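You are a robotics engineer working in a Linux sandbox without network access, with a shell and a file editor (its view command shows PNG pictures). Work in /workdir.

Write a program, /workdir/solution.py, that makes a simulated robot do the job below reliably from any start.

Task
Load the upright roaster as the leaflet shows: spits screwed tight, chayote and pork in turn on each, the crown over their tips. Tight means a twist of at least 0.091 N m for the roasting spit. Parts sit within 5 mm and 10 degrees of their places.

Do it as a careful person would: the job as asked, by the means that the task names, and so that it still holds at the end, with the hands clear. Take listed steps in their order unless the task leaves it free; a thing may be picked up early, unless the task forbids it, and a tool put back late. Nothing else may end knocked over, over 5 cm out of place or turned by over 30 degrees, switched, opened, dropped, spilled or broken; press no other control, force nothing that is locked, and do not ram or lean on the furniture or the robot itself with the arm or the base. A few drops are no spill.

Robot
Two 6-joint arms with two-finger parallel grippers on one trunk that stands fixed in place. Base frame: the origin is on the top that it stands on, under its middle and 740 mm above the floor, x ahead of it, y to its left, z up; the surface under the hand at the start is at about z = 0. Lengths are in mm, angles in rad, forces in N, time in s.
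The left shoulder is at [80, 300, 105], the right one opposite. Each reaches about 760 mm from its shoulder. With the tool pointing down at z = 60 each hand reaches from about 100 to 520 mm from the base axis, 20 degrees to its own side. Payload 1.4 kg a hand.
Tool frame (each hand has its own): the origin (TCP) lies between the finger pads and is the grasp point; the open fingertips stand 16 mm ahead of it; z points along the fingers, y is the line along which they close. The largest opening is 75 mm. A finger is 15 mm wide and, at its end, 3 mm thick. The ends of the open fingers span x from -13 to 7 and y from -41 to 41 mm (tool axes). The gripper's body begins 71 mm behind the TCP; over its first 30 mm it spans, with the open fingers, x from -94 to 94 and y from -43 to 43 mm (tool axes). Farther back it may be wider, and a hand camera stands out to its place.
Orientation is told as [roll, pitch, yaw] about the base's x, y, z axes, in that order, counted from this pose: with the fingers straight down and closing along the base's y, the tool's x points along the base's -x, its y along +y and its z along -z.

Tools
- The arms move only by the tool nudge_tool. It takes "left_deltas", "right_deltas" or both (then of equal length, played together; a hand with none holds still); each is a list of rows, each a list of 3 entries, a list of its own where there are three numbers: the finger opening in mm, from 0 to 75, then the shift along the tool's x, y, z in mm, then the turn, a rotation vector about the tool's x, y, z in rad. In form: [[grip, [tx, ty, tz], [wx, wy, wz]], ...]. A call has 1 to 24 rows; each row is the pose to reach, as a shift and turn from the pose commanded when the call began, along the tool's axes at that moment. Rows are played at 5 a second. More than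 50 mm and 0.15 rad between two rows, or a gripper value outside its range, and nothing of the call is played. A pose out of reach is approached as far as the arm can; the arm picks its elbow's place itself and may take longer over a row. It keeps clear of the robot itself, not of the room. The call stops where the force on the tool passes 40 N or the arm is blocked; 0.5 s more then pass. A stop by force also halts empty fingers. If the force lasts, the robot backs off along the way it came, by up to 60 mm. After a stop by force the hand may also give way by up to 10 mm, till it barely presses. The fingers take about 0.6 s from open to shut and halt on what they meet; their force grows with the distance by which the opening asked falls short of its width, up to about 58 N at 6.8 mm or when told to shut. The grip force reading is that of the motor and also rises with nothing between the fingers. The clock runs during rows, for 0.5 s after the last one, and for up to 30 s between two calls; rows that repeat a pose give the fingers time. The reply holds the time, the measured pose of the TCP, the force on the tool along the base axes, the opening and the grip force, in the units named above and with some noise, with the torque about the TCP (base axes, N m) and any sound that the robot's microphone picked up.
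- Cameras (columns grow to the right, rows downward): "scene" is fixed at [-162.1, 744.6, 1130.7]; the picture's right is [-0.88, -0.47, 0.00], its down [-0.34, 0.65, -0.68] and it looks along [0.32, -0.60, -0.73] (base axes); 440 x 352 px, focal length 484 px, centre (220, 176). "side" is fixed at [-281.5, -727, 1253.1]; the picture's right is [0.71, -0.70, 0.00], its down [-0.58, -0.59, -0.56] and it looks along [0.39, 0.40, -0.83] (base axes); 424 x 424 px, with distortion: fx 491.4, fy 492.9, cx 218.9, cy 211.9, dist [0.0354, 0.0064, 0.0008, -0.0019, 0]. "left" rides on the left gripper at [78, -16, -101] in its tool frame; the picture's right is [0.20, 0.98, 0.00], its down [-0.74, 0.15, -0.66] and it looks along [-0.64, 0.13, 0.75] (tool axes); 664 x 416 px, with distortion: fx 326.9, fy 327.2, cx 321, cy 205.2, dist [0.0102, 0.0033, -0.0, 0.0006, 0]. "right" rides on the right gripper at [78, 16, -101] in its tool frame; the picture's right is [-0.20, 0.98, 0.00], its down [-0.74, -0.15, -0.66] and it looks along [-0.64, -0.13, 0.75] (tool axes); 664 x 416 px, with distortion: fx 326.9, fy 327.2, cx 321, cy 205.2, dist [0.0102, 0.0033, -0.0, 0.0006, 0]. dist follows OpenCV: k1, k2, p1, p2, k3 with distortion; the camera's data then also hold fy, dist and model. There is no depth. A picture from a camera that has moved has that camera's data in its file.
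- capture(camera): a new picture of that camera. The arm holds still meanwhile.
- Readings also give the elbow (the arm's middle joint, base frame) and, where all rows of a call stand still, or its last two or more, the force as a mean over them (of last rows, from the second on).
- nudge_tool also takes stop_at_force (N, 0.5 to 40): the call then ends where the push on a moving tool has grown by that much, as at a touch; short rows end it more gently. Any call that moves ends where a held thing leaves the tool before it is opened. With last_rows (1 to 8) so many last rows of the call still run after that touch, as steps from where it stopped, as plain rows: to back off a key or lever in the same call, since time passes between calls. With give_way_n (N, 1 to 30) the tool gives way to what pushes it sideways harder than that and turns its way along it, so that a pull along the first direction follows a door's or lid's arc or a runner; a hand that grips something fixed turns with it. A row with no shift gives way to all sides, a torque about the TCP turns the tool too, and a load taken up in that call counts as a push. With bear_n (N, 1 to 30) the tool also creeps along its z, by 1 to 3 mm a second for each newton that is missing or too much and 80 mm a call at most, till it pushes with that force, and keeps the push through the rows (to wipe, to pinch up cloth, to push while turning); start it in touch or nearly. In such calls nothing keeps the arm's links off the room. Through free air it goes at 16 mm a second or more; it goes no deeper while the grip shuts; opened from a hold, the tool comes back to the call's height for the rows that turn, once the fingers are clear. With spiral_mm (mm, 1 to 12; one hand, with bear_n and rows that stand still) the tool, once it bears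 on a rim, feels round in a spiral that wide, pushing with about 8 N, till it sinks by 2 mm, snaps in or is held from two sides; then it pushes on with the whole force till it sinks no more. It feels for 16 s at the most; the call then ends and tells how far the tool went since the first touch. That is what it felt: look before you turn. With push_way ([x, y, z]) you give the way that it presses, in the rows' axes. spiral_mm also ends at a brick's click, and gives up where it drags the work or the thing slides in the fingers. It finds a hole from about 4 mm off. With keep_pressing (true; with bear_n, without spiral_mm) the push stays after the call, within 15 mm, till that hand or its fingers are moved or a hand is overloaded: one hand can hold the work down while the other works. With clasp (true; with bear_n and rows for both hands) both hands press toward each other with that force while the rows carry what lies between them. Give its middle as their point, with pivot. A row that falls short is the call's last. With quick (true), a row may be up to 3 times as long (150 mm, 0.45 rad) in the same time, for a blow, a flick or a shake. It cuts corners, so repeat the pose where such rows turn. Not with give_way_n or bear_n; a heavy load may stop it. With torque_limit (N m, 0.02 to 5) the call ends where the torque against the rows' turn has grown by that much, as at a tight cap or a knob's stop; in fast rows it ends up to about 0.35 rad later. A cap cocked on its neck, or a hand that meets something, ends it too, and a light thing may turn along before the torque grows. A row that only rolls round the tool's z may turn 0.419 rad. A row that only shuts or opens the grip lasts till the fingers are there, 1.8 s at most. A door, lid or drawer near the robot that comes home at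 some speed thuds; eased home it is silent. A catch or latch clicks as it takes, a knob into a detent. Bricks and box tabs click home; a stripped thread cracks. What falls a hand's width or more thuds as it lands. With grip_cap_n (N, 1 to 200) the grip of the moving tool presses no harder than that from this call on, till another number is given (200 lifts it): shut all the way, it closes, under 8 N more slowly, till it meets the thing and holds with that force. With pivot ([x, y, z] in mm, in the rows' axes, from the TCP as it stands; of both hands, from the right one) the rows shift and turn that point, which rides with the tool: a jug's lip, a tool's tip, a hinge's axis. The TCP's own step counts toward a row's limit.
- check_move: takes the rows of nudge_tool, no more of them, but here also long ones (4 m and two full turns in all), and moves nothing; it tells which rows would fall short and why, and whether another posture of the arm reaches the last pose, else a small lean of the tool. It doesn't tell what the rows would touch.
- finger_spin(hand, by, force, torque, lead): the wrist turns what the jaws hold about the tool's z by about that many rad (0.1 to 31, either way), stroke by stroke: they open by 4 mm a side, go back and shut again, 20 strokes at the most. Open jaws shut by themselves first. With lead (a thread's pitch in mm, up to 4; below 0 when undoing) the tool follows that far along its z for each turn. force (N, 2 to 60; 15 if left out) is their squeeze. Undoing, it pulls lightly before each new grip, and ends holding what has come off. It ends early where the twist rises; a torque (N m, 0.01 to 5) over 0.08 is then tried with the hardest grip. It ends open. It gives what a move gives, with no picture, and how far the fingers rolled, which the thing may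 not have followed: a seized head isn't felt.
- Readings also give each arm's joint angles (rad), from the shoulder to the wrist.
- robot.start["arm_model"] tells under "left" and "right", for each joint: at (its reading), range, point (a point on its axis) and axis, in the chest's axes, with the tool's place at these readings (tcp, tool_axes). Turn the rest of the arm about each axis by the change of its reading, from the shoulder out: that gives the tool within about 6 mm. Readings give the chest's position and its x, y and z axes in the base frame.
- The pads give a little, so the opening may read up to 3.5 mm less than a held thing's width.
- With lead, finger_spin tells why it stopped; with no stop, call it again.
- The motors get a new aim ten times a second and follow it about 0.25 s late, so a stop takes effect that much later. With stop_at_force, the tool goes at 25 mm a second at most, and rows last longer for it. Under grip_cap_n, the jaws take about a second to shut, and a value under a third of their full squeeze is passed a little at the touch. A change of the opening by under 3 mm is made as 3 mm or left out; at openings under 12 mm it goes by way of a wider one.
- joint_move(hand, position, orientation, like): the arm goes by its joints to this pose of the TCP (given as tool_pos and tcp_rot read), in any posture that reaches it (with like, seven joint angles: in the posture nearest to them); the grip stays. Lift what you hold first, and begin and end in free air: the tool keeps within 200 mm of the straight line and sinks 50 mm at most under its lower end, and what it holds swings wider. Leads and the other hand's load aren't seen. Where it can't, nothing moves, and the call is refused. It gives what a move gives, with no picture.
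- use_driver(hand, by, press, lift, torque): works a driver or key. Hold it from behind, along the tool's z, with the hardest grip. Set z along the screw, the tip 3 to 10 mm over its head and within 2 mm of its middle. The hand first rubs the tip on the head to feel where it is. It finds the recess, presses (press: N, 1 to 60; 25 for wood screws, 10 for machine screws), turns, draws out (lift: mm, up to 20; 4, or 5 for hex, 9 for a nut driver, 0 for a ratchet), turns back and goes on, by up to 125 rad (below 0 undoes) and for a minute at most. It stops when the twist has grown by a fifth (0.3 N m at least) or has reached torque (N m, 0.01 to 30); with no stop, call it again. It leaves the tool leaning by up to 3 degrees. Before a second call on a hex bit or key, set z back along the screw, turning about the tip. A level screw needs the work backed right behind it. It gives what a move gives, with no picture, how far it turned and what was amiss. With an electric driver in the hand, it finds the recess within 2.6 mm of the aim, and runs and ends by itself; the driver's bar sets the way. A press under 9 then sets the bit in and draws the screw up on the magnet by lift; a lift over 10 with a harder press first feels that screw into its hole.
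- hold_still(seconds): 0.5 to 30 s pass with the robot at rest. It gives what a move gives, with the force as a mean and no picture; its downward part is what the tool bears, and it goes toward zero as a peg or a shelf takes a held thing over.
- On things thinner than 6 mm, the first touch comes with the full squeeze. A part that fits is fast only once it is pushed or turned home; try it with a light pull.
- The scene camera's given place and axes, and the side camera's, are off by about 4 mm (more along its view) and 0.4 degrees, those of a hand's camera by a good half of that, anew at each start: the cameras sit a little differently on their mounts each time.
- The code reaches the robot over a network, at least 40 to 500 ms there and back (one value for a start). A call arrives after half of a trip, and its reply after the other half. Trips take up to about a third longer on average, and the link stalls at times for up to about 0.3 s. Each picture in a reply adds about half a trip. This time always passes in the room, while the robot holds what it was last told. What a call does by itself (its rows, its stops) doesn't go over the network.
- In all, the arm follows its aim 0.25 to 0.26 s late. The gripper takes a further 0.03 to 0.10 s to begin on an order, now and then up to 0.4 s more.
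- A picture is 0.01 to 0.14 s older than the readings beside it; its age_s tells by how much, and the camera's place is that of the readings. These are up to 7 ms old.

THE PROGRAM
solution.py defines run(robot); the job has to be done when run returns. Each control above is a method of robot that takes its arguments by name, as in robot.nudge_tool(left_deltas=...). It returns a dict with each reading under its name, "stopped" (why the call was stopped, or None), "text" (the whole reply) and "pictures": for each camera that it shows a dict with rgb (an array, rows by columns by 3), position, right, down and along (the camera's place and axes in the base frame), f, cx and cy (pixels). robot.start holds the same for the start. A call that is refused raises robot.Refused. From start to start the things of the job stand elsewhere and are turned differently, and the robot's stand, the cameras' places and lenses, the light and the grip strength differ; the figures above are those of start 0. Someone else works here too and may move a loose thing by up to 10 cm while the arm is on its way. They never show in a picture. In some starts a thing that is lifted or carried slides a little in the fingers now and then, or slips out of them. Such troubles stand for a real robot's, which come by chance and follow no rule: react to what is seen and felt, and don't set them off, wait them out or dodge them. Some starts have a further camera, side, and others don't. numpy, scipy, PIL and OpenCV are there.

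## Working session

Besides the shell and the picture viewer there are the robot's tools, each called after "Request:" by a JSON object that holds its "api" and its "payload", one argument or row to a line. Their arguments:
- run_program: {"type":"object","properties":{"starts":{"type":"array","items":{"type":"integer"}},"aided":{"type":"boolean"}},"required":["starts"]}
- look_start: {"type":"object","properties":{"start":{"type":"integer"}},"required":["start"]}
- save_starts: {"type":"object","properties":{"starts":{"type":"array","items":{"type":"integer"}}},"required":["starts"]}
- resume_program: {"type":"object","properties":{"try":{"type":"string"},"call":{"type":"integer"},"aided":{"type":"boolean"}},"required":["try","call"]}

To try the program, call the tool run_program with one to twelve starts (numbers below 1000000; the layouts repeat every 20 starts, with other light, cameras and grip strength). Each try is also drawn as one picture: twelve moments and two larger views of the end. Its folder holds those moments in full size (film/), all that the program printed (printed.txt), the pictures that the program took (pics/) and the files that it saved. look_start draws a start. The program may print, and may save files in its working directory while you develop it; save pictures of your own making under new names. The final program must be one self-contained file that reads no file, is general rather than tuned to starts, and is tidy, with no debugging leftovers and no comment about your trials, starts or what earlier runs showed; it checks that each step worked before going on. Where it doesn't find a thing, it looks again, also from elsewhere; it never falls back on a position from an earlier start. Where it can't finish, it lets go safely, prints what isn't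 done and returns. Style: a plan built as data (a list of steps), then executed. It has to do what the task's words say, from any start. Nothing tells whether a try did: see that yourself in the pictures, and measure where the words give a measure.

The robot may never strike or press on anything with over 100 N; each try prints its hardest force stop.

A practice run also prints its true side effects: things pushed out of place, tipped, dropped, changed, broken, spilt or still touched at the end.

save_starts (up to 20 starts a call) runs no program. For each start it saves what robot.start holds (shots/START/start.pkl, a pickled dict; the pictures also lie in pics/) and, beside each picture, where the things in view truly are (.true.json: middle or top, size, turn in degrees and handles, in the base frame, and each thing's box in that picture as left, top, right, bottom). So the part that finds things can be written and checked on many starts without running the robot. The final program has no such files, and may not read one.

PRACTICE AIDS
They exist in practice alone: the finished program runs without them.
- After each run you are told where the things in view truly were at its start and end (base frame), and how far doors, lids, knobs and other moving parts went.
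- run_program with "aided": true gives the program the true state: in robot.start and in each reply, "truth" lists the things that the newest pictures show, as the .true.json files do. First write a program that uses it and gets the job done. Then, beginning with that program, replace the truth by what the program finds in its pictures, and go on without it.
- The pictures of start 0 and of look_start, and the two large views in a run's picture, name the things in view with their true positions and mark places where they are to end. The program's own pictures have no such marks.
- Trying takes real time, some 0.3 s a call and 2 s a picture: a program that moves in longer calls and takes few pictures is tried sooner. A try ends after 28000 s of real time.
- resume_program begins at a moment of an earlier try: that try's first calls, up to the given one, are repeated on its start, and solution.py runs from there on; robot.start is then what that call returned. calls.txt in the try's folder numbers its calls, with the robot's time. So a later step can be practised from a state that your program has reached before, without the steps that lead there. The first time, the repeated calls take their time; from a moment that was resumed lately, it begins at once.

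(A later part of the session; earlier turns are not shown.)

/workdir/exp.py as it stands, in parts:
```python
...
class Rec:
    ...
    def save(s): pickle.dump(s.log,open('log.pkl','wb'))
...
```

Request:
{"api": "run_program", "payload": {
  "starts": [101,103,105,108,110,112,114,117]
}}

```text
start 101: the program ran to its end; ended at 1758 s after 1197 calls; force stops 0; side effects: none; picture: runs/057_start101/film.png
truly, at the start (base frame, mm): roaster foot middle [349.0, 18.0, 11.0], turned -90.0 degrees; chayote round middle [244.0, 179.0, 19.0], turned -91.0 degrees; pork round middle [156.0, -415.0, 9.0], turned 172.0 degrees; chayote round middle [324.0, 380.0, 19.0], turned -90.0 degrees; pork round middle [424.0, -383.0, 19.0], turned -67.0 degrees; chayote round middle [176.0, 211.0, 9.0], turned -95.0 degrees; pork round middle [229.0, -174.0, 19.0], turned -92.0 degrees; chayote round middle [160.0, 401.0, 9.0], turned 60.0 degrees; pork round middle [329.0, -309.0, 19.0], turned 8.0 degrees; chayote round middle [275.0, 297.0, 19.0], turned -115.0 degrees; pork round middle [217.0, -361.0, 19.0], turned -7.0 degrees; chayote round middle [170.0, 300.0, 9.0], turned -70.0 degrees; pork round middle [324.0, -370.0, 19.0], turned -90.0 degrees; roaster crown middle [455.0, -240.0, 25.0], turned -96.0 degrees; roasting spit middle [457.0, 370.0, 20.0], turned 71.0 degrees; roasting spit middle [387.0, 405.0, 20.0], turned 49.0 degrees
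truly, at the end (base frame, mm): roaster foot middle [349.0, 19.0, 11.0], turned -91.0 degrees; chayote round middle [325.0, 64.0, 39.0], turned -76.0 degrees; pork round middle [323.0, -27.0, 89.0], turned 25.0 degrees; chayote round middle [401.0, 19.0, 39.0], turned 119.0 degrees; pork round middle [401.0, 17.0, 55.0], turned -8.0 degrees; chayote round middle [323.0, 65.0, 72.0], turned -112.0 degrees; pork round middle [401.0, 18.0, 89.0], turned -1.0 degrees; chayote round middle [401.0, 18.0, 72.0], turned 39.0 degrees; pork round middle [323.0, 64.0, 55.0], turned 158.0 degrees; chayote round middle [322.0, -26.0, 39.0], turned 91.0 degrees; pork round middle [324.0, 63.0, 89.0], turned 171.0 degrees; chayote round middle [323.0, -25.0, 72.0], turned 80.0 degrees; pork round middle [322.0, -27.0, 55.0], turned -121.0 degrees; roaster crown middle [363.0, 19.0, 113.0], turned -91.0 degrees; roasting spit middle [323.0, -26.0, 64.0], turned 29.0 degrees; roasting spit middle [324.0, 64.0, 64.0], turned 58.0 degrees
put a pork round on spit 3 (layer 4): the right hand lost its hold
The roaster is loaded.

start 103: the program ran to its end; ended at 2201 s after 1478 calls; force stops 0; side effects: none; picture: runs/057_start103/film.png
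truly, at the start (base frame, mm): roaster foot middle [335.0, -100.0, 11.0], turned -91.0 degrees; chayote round middle [281.0, 340.0, 15.0], turned 161.0 degrees; pork round middle [236.0, -377.0, 19.0], turned 75.0 degrees; chayote round middle [174.0, 118.0, 9.0], turned 90.0 degrees; pork round middle [324.0, -310.0, 19.0], turned -90.0 degrees; chayote round middle [239.0, 171.0, 19.0], turned -77.0 degrees; pork round middle [248.0, -499.0, 19.0], turned 140.0 degrees; chayote round middle [260.0, 96.0, 19.0], turned 17.0 degrees; pork round middle [324.0, -390.0, 19.0], turned -90.0 degrees; chayote round middle [156.0, 202.0, 9.0], turned -59.0 degrees; pork round middle [172.0, -520.0, 9.0], turned 13.0 degrees; chayote round middle [322.0, 184.0, 19.0], turned 8.0 degrees; pork round middle [388.0, -469.0, 19.0], turned 28.0 degrees; roaster crown middle [438.0, -346.0, 25.0], turned -59.0 degrees; roasting spit middle [446.0, 181.0, 20.0], turned 83.0 degrees; roasting spit middle [357.0, 309.0, 20.0], turned 93.0 degrees
truly, at the end (base frame, mm): roaster foot middle [336.0, -100.0, 11.0], turned -91.0 degrees; chayote round middle [310.0, -53.0, 39.0], turned 10.0 degrees; pork round middle [309.0, -145.0, 89.0], turned 127.0 degrees; chayote round middle [388.0, -101.0, 39.0], turned 89.0 degrees; pork round middle [310.0, -146.0, 55.0], turned -62.0 degrees; chayote round middle [389.0, -102.0, 72.0], turned -123.0 degrees; pork round middle [311.0, -54.0, 55.0], turned -147.0 degrees; chayote round middle [309.0, -145.0, 39.0], turned -14.0 degrees; pork round middle [387.0, -102.0, 55.0], turned 39.0 degrees; chayote round middle [310.0, -146.0, 72.0], turned -105.0 degrees; pork round middle [389.0, -102.0, 89.0], turned 158.0 degrees; chayote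 round middle [310.0, -54.0, 72.0], turned -114.0 degrees; pork round middle [311.0, -55.0, 89.0], turned 54.0 degrees; roaster crown middle [349.0, -101.0, 113.0], turned -91.0 degrees; roasting spit middle [309.0, -145.0, 64.0], turned -79.0 degrees; roasting spit middle [311.0, -54.0, 64.0], turned 36.0 degrees
set spit 3 on its stud: the fingers didn't shut on the spit
screw spit 3 tight: no grip is within reach
put a pork round on spit 1 (layer 4): the pork round is not where it was
put a pork round on spit 1 (layer 4): the right hand lost its hold
put a pork round on spit 2 (layer 4): the right hand lost its hold
The roaster is loaded.

start 105: the program ran to its end; ended at 1680 s after 1132 calls; force stops 0; side effects: none; picture: runs/057_start105/film.png
truly, at the start (base frame, mm): roaster foot middle [344.0, -45.0, 11.0], turned -90.0 degrees; chayote round middle [306.0, 239.0, 19.0], turned -34.0 degrees; pork round middle [151.0, -244.0, 9.0], turned 165.0 degrees; chayote round middle [303.0, 359.0, 19.0], turned 160.0 degrees; pork round middle [324.0, -260.0, 19.0], turned -90.0 degrees; chayote round middle [206.0, 257.0, 19.0], turned 180.0 degrees; pork round middle [277.0, -200.0, 19.0], turned 110.0 degrees; chayote round middle [182.0, 340.0, 14.0], turned -111.0 degrees; pork round middle [324.0, -340.0, 19.0], turned -90.0 degrees; chayote round middle [172.0, 123.0, 9.0], turned -156.0 degrees; pork round middle [176.0, -388.0, 9.0], turned -41.0 degrees; chayote round middle [280.0, 92.0, 16.0], turned -65.0 degrees; pork round middle [324.0, -420.0, 19.0], turned -90.0 degrees; roaster crown middle [443.0, -387.0, 25.0], turned -18.0 degrees; roasting spit middle [540.0, 341.0, 15.0], turned -17.0 degrees; roasting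 spit middle [395.0, 205.0, 20.0], turned 171.0 degrees
truly, at the end (base frame, mm): roaster foot middle [343.0, -46.0, 11.0], turned -91.0 degrees; chayote round middle [317.0, -1.0, 39.0], turned -157.0 degrees; pork round middle [317.0, -92.0, 89.0], turned -29.0 degrees; chayote round middle [394.0, -46.0, 72.0], turned 27.0 degrees; pork round middle [317.0, -2.0, 55.0], turned 30.0 degrees; chayote round middle [316.0, -2.0, 72.0], turned -105.0 degrees; pork round middle [394.0, -46.0, 89.0], turned -162.0 degrees; chayote round middle [316.0, -92.0, 72.0], turned 0.0 degrees; pork round middle [317.0, -90.0, 55.0], turned -15.0 degrees; chayote round middle [317.0, -91.0, 39.0], turned -129.0 degrees; pork round middle [317.0, -2.0, 89.0], turned 6.0 degrees; chayote round middle [395.0, -47.0, 39.0], turned -127.0 degrees; pork round middle [394.0, -48.0, 55.0], turned -105.0 degrees; roaster crown middle [336.0, -35.0, 113.0], turned 29.0 degrees; roasting spit middle [317.0, -1.0, 64.0], turned 63.0 degrees; roasting spit middle [395.0, -47.0, 64.0], turned -13.0 degrees
The roaster is loaded.

start 108: the program ran to its end; ended at 1917 s after 1121 calls; force stops 0; side effects: none; picture: runs/057_start108/film.png
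truly, at the start (base frame, mm): roaster foot middle [365.0, -171.0, 11.0], turned -176.0 degrees; chayote round middle [180.0, 241.0, 14.0], turned 117.0 degrees; pork round middle [263.0, -367.0, 19.0], turned 100.0 degrees; chayote round middle [180.0, 61.0, 14.0], turned -56.0 degrees; pork round middle [326.0, -327.0, 19.0], turned -16.0 degrees; chayote round middle [320.0, 240.0, 19.0], turned -171.0 degrees; pork round middle [221.0, -503.0, 19.0], turned -123.0 degrees; chayote round middle [300.0, 74.0, 19.0], turned 125.0 degrees; pork round middle [324.0, -440.0, 19.0], turned -90.0 degrees; chayote round middle [225.0, -12.0, 15.0], turned 107.0 degrees; pork round middle [212.0, -583.0, 15.0], turned 116.0 degrees; chayote round middle [209.0, 159.0, 19.0], turned -45.0 degrees; pork round middle [419.0, -537.0, 19.0], turned -43.0 degrees; roaster crown middle [436.0, -393.0, 25.0], turned -110.0 degrees; roasting spit middle [417.0, 273.0, 16.0], turned 90.0 degrees; roasting spit middle [513.0, 112.0, 14.0], turned -55.0 degrees
truly, at the end (base frame, mm): roaster foot middle [367.0, -172.0, 11.0], turned -176.0 degrees; chayote round middle [371.0, -225.0, 72.0], turned 9.0 degrees; pork round middle [319.0, -150.0, 89.0], turned 150.0 degrees; chayote round middle [409.0, -142.0, 39.0], turned 145.0 degrees; pork round middle [370.0, -225.0, 55.0], turned 18.0 degrees; chayote round middle [321.0, -149.0, 72.0], turned -132.0 degrees; chayote round middle [370.0, -223.0, 39.0], turned 87.0 degrees; pork round middle [320.0, -150.0, 55.0], turned -26.0 degrees; chayote round middle [319.0, -149.0, 39.0], turned 87.0 degrees; pork round middle [410.0, -143.0, 55.0], turned -136.0 degrees; chayote round middle [410.0, -144.0, 72.0], turned -100.0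 degrees; pork round middle [369.0, -225.0, 89.0], turned 6.0 degrees; roaster crown middle [377.0, -164.0, 113.0], turned -56.0 degrees; roasting spit middle [320.0, -149.0, 64.0], turned 7.0 degrees; roasting spit middle [410.0, -143.0, 64.0], turned -99.0 degrees; pork round board middle [364.0, -430.0, 5.0], turned -90.0 degrees
put a chayote round on spit 1 (layer 1): the chayote round is not where it was
The roaster is loaded.

start 110: the program ran to its end; ended at 1680 s after 1206 calls; force stops 0; side effects: none; picture: runs/057_start110/film.png
truly, at the start (base frame, mm): roaster foot middle [339.0, 195.0, 11.0], turned 11.0 degrees; chayote round middle [263.0, 622.0, 19.0], turned 55.0 degrees; pork round middle [126.0, -166.0, 9.0], turned -164.0 degrees; chayote round middle [107.0, 591.0, 9.0], turned 73.0 degrees; pork round middle [310.0, -30.0, 19.0], turned 50.0 degrees; chayote round middle [95.0, 458.0, 9.0], turned 129.0 degrees; pork round middle [130.0, -34.0, 9.0], turned 115.0 degrees; chayote round middle [175.0, 339.0, 15.0], turned 148.0 degrees; pork round middle [293.0, -113.0, 19.0], turned -78.0 degrees; chayote round middle [257.0, 353.0, 19.0], turned -5.0 degrees; pork round middle [197.0, -3.0, 19.0], turned 7.0 degrees; chayote round middle [203.0, 459.0, 19.0], turned -134.0 degrees; pork round middle [336.0, -208.0, 19.0], turned 12.0 degrees; roaster crown middle [403.0, -64.0, 25.0], turned -90.0 degrees; roasting spit middle [416.0, 620.0, 14.0], turned -97.0 degrees; roasting spit middle [289.0, 502.0, 20.0], turned 136.0 degrees
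truly, at the end (base frame, mm): roaster foot middle [340.0, 196.0, 11.0], turned 12.0 degrees; chayote round middle [302.0, 161.0, 39.0], turned 26.0 degrees; pork round middle [328.0, 246.0, 89.0], turned -151.0 degrees; chayote round middle [389.0, 180.0, 39.0], turned -33.0 degrees; pork round middle [329.0, 246.0, 55.0], turned 62.0 degrees; chayote round middle [329.0, 247.0, 72.0], turned -10.0 degrees; pork round middle [302.0, 160.0, 55.0], turned 69.0 degrees; chayote round middle [302.0, 160.0, 72.0], turned -70.0 degrees; pork round middle [390.0, 179.0, 89.0], turned -51.0 degrees; chayote round middle [389.0, 179.0, 72.0], turned -38.0 degrees; pork round middle [389.0, 179.0, 55.0], turned 79.0 degrees; chayote round middle [330.0, 247.0, 39.0], turned 132.0 degrees; pork round middle [301.0, 162.0, 89.0], turned 41.0 degrees; roaster crown middle [354.0, 191.0, 113.0], turned -108.0 degrees; roasting spit middle [390.0, 179.0, 64.0], turned 86.0 degrees; roasting spit middle [330.0, 246.0, 64.0], turned 124.0 degrees
put a chayote round on spit 3 (layer 1): the chayote round is no longer in the left hand
put a pork round on spit 2 (layer 2): the pork round is not where it was
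put a pork round on spit 3 (layer 4): the pork round doesn't sit in the hand as it should
The roaster is loaded.

start 112: the program ran to its end; ended at 1785 s after 1126 calls; force stops 0; side effects: none; picture: runs/057_start112/film.png
truly, at the start (base frame, mm): roaster foot middle [344.0, 155.0, 11.0], turned -90.0 degrees; chayote round middle [173.0, 384.0, 9.0], turned -117.0 degrees; pork round middle [239.0, -107.0, 19.0], turned -113.0 degrees; chayote round middle [165.0, 580.0, 9.0], turned 167.0 degrees; pork round middle [324.0, -60.0, 19.0], turned -90.0 degrees; chayote round middle [153.0, 488.0, 9.0], turned 6.0 degrees; pork round middle [172.0, -98.0, 9.0], turned 132.0 degrees; chayote round middle [152.0, 301.0, 9.0], turned 123.0 degrees; pork round middle [329.0, -172.0, 19.0], turned -119.0 degrees; chayote round middle [290.0, 519.0, 19.0], turned -36.0 degrees; pork round middle [175.0, 15.0, 9.0], turned 160.0 degrees; chayote round middle [233.0, 310.0, 19.0], turned 6.0 degrees; pork round middle [349.0, -240.0, 19.0], turned 104.0 degrees; roaster crown middle [457.0, -167.0, 25.0], turned -87.0 degrees; roasting spit middle [438.0, 518.0, 20.0], turned 109.0 degrees; roasting spit middle [384.0, 560.0, 20.0], turned 79.0 degrees
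truly, at the end (base frame, mm): roaster foot middle [344.0, 156.0, 11.0], turned -89.0 degrees; chayote round middle [317.0, 200.0, 72.0], turned -117.0 degrees; pork round middle [318.0, 110.0, 55.0], turned -81.0 degrees; chayote round middle [396.0, 157.0, 39.0], turned 93.0 degrees; pork round middle [395.0, 156.0, 89.0], turned -44.0 degrees; chayote round middle [318.0, 110.0, 39.0], turned -68.0 degrees; pork round middle [318.0, 200.0, 55.0], turned 131.0 degrees; chayote round middle [319.0, 109.0, 72.0], turned -73.0 degrees; pork round middle [317.0, 201.0, 89.0], turned -133.0 degrees; chayote round middle [318.0, 201.0, 39.0], turned -110.0 degrees; pork round middle [395.0, 156.0, 55.0], turned -155.0 degrees; chayote round middle [396.0, 158.0, 72.0], turned -83.0 degrees; pork round middle [318.0, 109.0, 89.0], turned 68.0 degrees; roaster crown middle [356.0, 156.0, 113.0], turned -88.0 degrees; roasting spit middle [396.0, 157.0, 64.0], turned -128.0 degrees; roasting spit middle [319.0, 110.0, 64.0], turned 91.0 degrees
The roaster is loaded.

start 114: the program ran to its end; ended at 1576 s after 1094 calls; force stops 0; side effects: none; picture: runs/057_start114/film.png
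truly, at the start (base frame, mm): roaster foot middle [355.0, -252.0, 11.0], turned -91.0 degrees; chayote round middle [148.0, 61.0, 9.0], turned -139.0 degrees; pork round middle [245.0, -385.0, 17.0], turned 91.0 degrees; chayote round middle [302.0, 112.0, 19.0], turned 23.0 degrees; pork round middle [394.0, -603.0, 19.0], turned -96.0 degrees; chayote round middle [279.0, 39.0, 19.0], turned 139.0 degrees; pork round middle [179.0, -569.0, 13.0], turned -166.0 degrees; chayote round middle [180.0, -42.0, 14.0], turned -13.0 degrees; pork round middle [455.0, -620.0, 19.0], turned 5.0 degrees; chayote round middle [173.0, 164.0, 9.0], turned -25.0 degrees; pork round middle [179.0, -441.0, 14.0], turned -147.0 degrees; chayote round middle [285.0, -44.0, 19.0], turned -31.0 degrees; pork round middle [337.0, -487.0, 19.0], turned -10.0 degrees; roaster crown middle [452.0, -510.0, 25.0], turned -90.0 degrees; roasting spit middle [447.0, 170.0, 20.0], turned 59.0 degrees; roasting spit middle [539.0, 104.0, 15.0], turned -23.0 degrees
truly, at the end (base frame, mm): roaster foot middle [356.0, -251.0, 11.0], turned -91.0 degrees; chayote round middle [331.0, -296.0, 39.0], turned 142.0 degrees; pork round middle [329.0, -295.0, 55.0], turned 17.0 degrees; chayote round middle [331.0, -207.0, 72.0], turned -22.0 degrees; pork round middle [331.0, -205.0, 89.0], turned -53.0 degrees; chayote round middle [408.0, -251.0, 72.0], turned 76.0 degrees; pork round middle [409.0, -252.0, 55.0], turned 14.0 degrees; chayote round middle [408.0, -253.0, 39.0], turned 178.0 degrees; pork round middle [329.0, -295.0, 89.0], turned -2.0 degrees; chayote round middle [328.0, -295.0, 72.0], turned -70.0 degrees; pork round middle [407.0, -253.0, 89.0], turned 31.0 degrees;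 chayote round middle [331.0, -205.0, 39.0], turned -62.0 degrees; pork round middle [332.0, -206.0, 55.0], turned 35.0 degrees; roaster crown middle [369.0, -253.0, 113.0], turned -91.0 degrees; roasting spit middle [331.0, -206.0, 64.0], turned 37.0 degrees; roasting spit middle [329.0, -296.0, 64.0], turned -117.0 degrees
The roaster is loaded.

start 117: the program ran to its end; ended at 1900 s after 1208 calls; force stops 0; side effects: none; picture: runs/057_start117/film.png
truly, at the start (base frame, mm): roaster foot middle [389.0, -105.0, 11.0], turned 8.0 degrees; chayote round middle [277.0, 327.0, 19.0], turned -133.0 degrees; pork round middle [155.0, -426.0, 9.0], turned -17.0 degrees; chayote round middle [180.0, 49.0, 14.0], turned -126.0 degrees; pork round middle [324.0, -310.0, 19.0], turned -90.0 degrees; chayote round middle [174.0, 151.0, 9.0], turned -68.0 degrees; pork round middle [144.0, -252.0, 9.0], turned -75.0 degrees; chayote round middle [151.0, 256.0, 9.0], turned -41.0 degrees; pork round middle [427.0, -344.0, 19.0], turned -154.0 degrees; chayote round middle [312.0, 141.0, 19.0], turned 52.0 degrees; pork round middle [175.0, -359.0, 9.0], turned -112.0 degrees; chayote round middle [312.0, 219.0, 19.0], turned 15.0 degrees; pork round middle [519.0, -408.0, 19.0], turned 81.0 degrees; roaster crown middle [427.0, -514.0, 25.0], turned -108.0 degrees; roasting spit middle [371.0, 268.0, 20.0], turned 124.0 degrees; roasting spit middle [501.0, 225.0, 18.0], turned -10.0 degrees
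truly, at the end (base frame, mm): roaster foot middle [389.0, -105.0, 11.0], turned 8.0 degrees; chayote round middle [382.0, -52.0, 72.0], turned -110.0 degrees; pork round middle [348.0, -137.0, 55.0], turned 173.0 degrees; chayote round middle [437.0, -125.0, 39.0], turned 95.0 degrees; pork round middle [436.0, -125.0, 55.0], turned -142.0 degrees; chayote round middle [381.0, -54.0, 39.0], turned -59.0 degrees; pork round middle [349.0, -138.0, 89.0], turned 81.0 degrees; chayote round middle [348.0, -138.0, 72.0], turned -80.0 degrees; pork round middle [382.0, -54.0, 55.0], turned -116.0 degrees; chayote round middle [349.0, -138.0, 39.0], turned 18.0 degrees; pork round middle [382.0, -54.0, 89.0], turned -120.0 degrees; chayote round middle [439.0, -125.0, 72.0], turned -13.0 degrees; pork round middle [438.0, -125.0, 89.0], turned 134.0 degrees; roaster crown middle [402.0, -110.0, 113.0], turned -112.0 degrees; roasting spit middle [437.0, -124.0, 64.0], turned -112.0 degrees; roasting spit middle [382.0, -53.0, 64.0], turned 176.0 degrees
The roaster is loaded.
```

View /workdir/runs/057_start108/film.png

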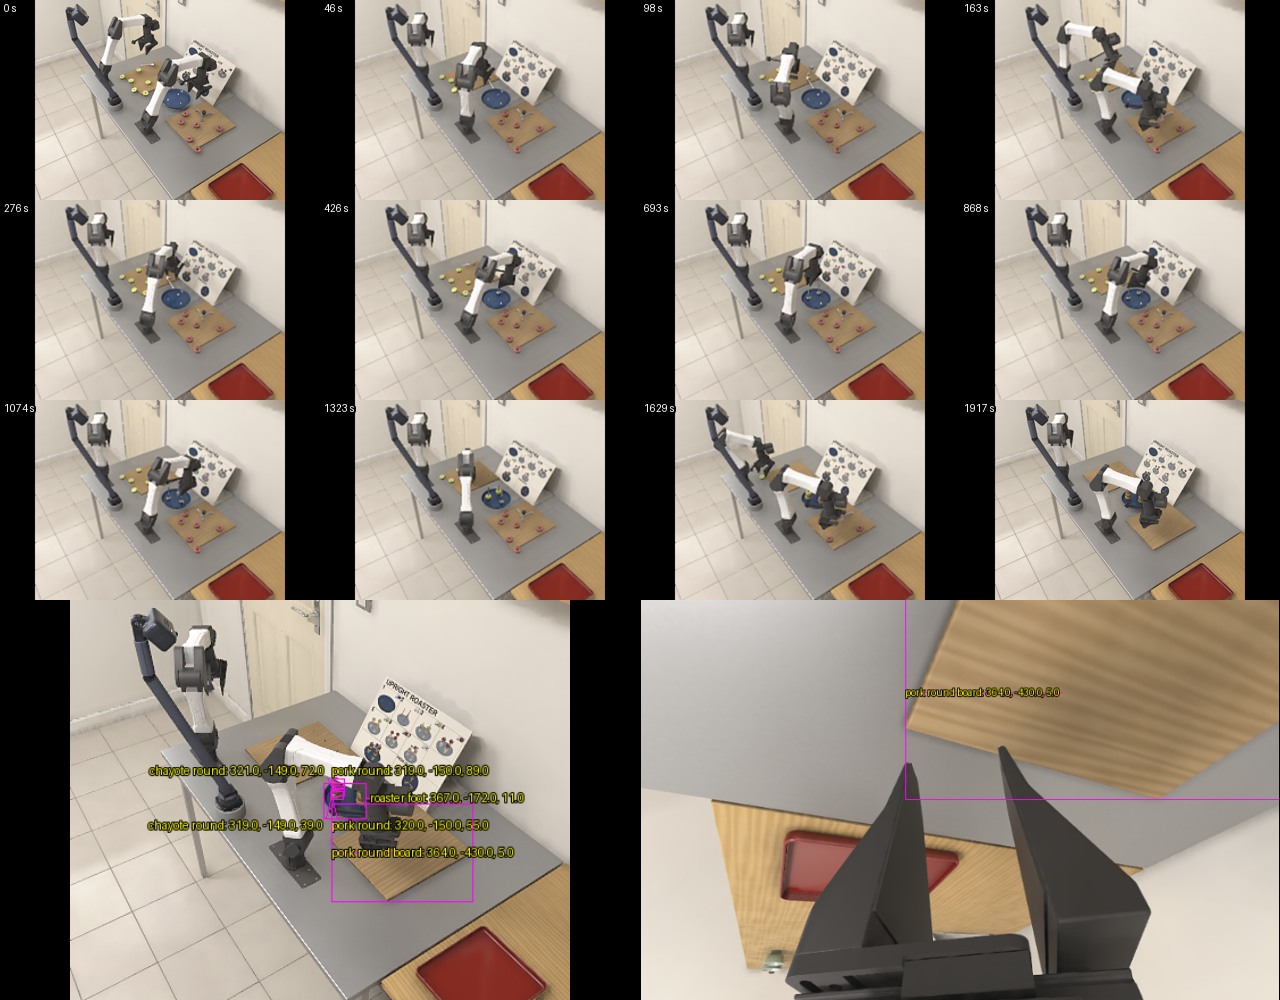

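```bash
cd /workdir; ls runs/057_start108 runs/057_start108/film; ls runs/057_start108/pics | tail -8; grep -il "leant" runs/057_*/*.txt
```

```text
runs/057_start108:
calls.txt
film
film.png
pics
printed.txt
solution.py

runs/057_start108/film:
00_0s.png
01_46s.png
02_98s.png
03_163s.png
04_276s.png
05_426s.png
06_693s.png
07_868s.png
08_1074s.png
09_1323s.png
10_1629s.png
11_1917s.png
978_left.json
978_left.png
982_left.json
982_left.png
989_left.json
989_left.png
993_left.json
993_left.png
```

```bash
cd /workdir; cmp solution.py final_v1.py && echo same; wc solution.py; ls -v runs/057_start108/pics | tail -12; tail -30 runs/057_start108/printed.txt
```

```text
same
  2268  13946 110320 solution.py
1148_right.json
1148_right.png
1155_right.json
1155_right.png
1159_right.json
1159_right.png
1173_right.json
1173_right.png
1177_right.json
1177_right.png
1185_right.json
1185_right.png
put a chayote round on spit 1 (layer 1): the chayote round is not where it was
The roaster is loaded.
```

```bash
cd /workdir; ls runs/057_start108 runs/057_start108/film; python3 - <<'E'
from PIL import Image
import glob,re
fs=sorted(glob.glob('runs/057_start108/pics/*.png'),key=lambda f:int(re.findall(r'/(\d+)_',f)[0]))[-12:]
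print(fs)
W=Image.new('RGB',(664*3,416*4))
for i,f in enumerate(fs):
    W.paste(Image.open(f).convert('RGB'),((i%3)*664,(i//3)*416))
W.save('/tmp/m108.png')
E
```

```text
runs/057_start108:
calls.txt
film
film.png
pics
printed.txt
solution.py

runs/057_start108/film:
00_0s.png
01_46s.png
02_98s.png
03_163s.png
04_276s.png
05_426s.png
06_693s.png
07_868s.png
08_1074s.png
09_1323s.png
10_1629s.png
11_1917s.png
['runs/057_start108/pics/872_right.png', 'runs/057_start108/pics/733_right.png', 'runs/057_start108/pics/712_right.png', 'runs/057_start108/pics/303_right.png', 'runs/057_start108/pics/845_right.png', 'runs/057_start108/pics/120_right.png', 'runs/057_start108/pics/208_left.png', 'runs/057_start108/pics/1148_right.png', 'runs/057_start108/pics/1095_right.png', 'runs/057_start108/pics/815_right.png', 'runs/057_start108/pics/025_right.png', 'runs/057_start108/pics/000_side.png']
```

View /tmp/m108.png

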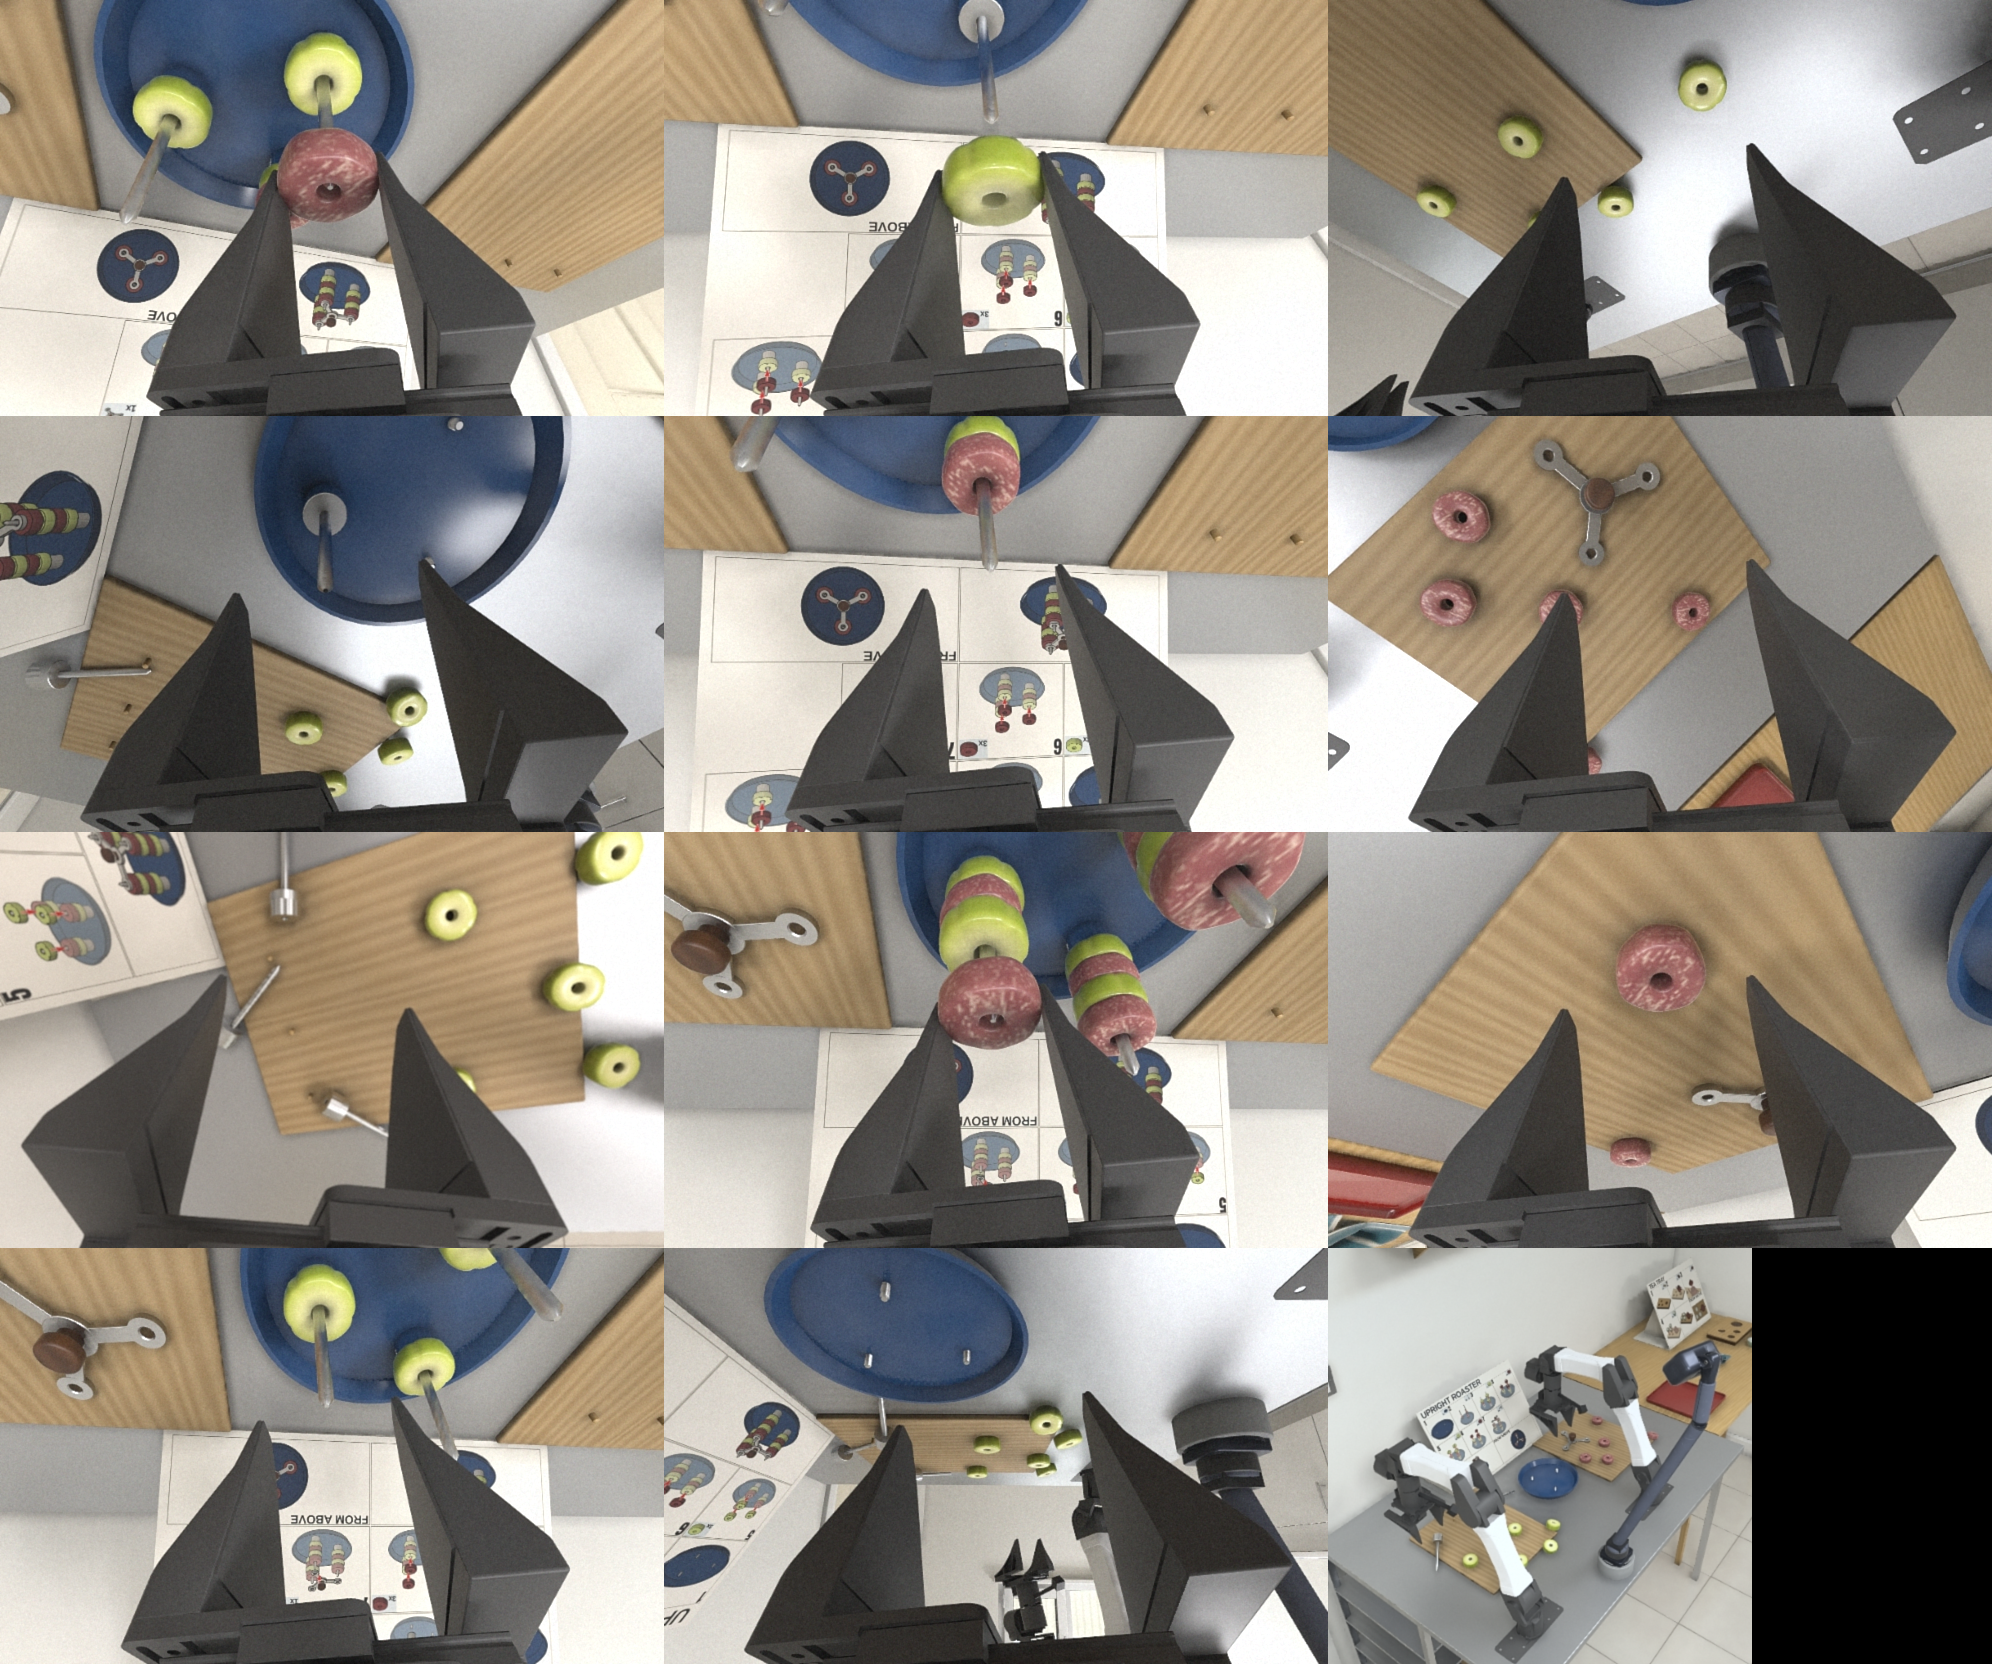

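```bash
cd /workdir; python3 - <<'E'
from PIL import Image
import glob,os
fs=sorted(glob.glob('runs/057_start108/pics/*.png'),key=lambda f:int(os.path.basename(f).split('_')[0]))[-6:]
print(fs)
W=Image.new('RGB',(664*3,416*2))
for i,f in enumerate(fs):
    W.paste(Image.open(f).convert('RGB'),((i%3)*664,(i//3)*416))
W.save('/tmp/m108.png')
E
```

```text
['runs/057_start108/pics/1148_right.png', 'runs/057_start108/pics/1155_right.png', 'runs/057_start108/pics/1159_right.png', 'runs/057_start108/pics/1173_right.png', 'runs/057_start108/pics/1177_right.png', 'runs/057_start108/pics/1185_right.png']
```

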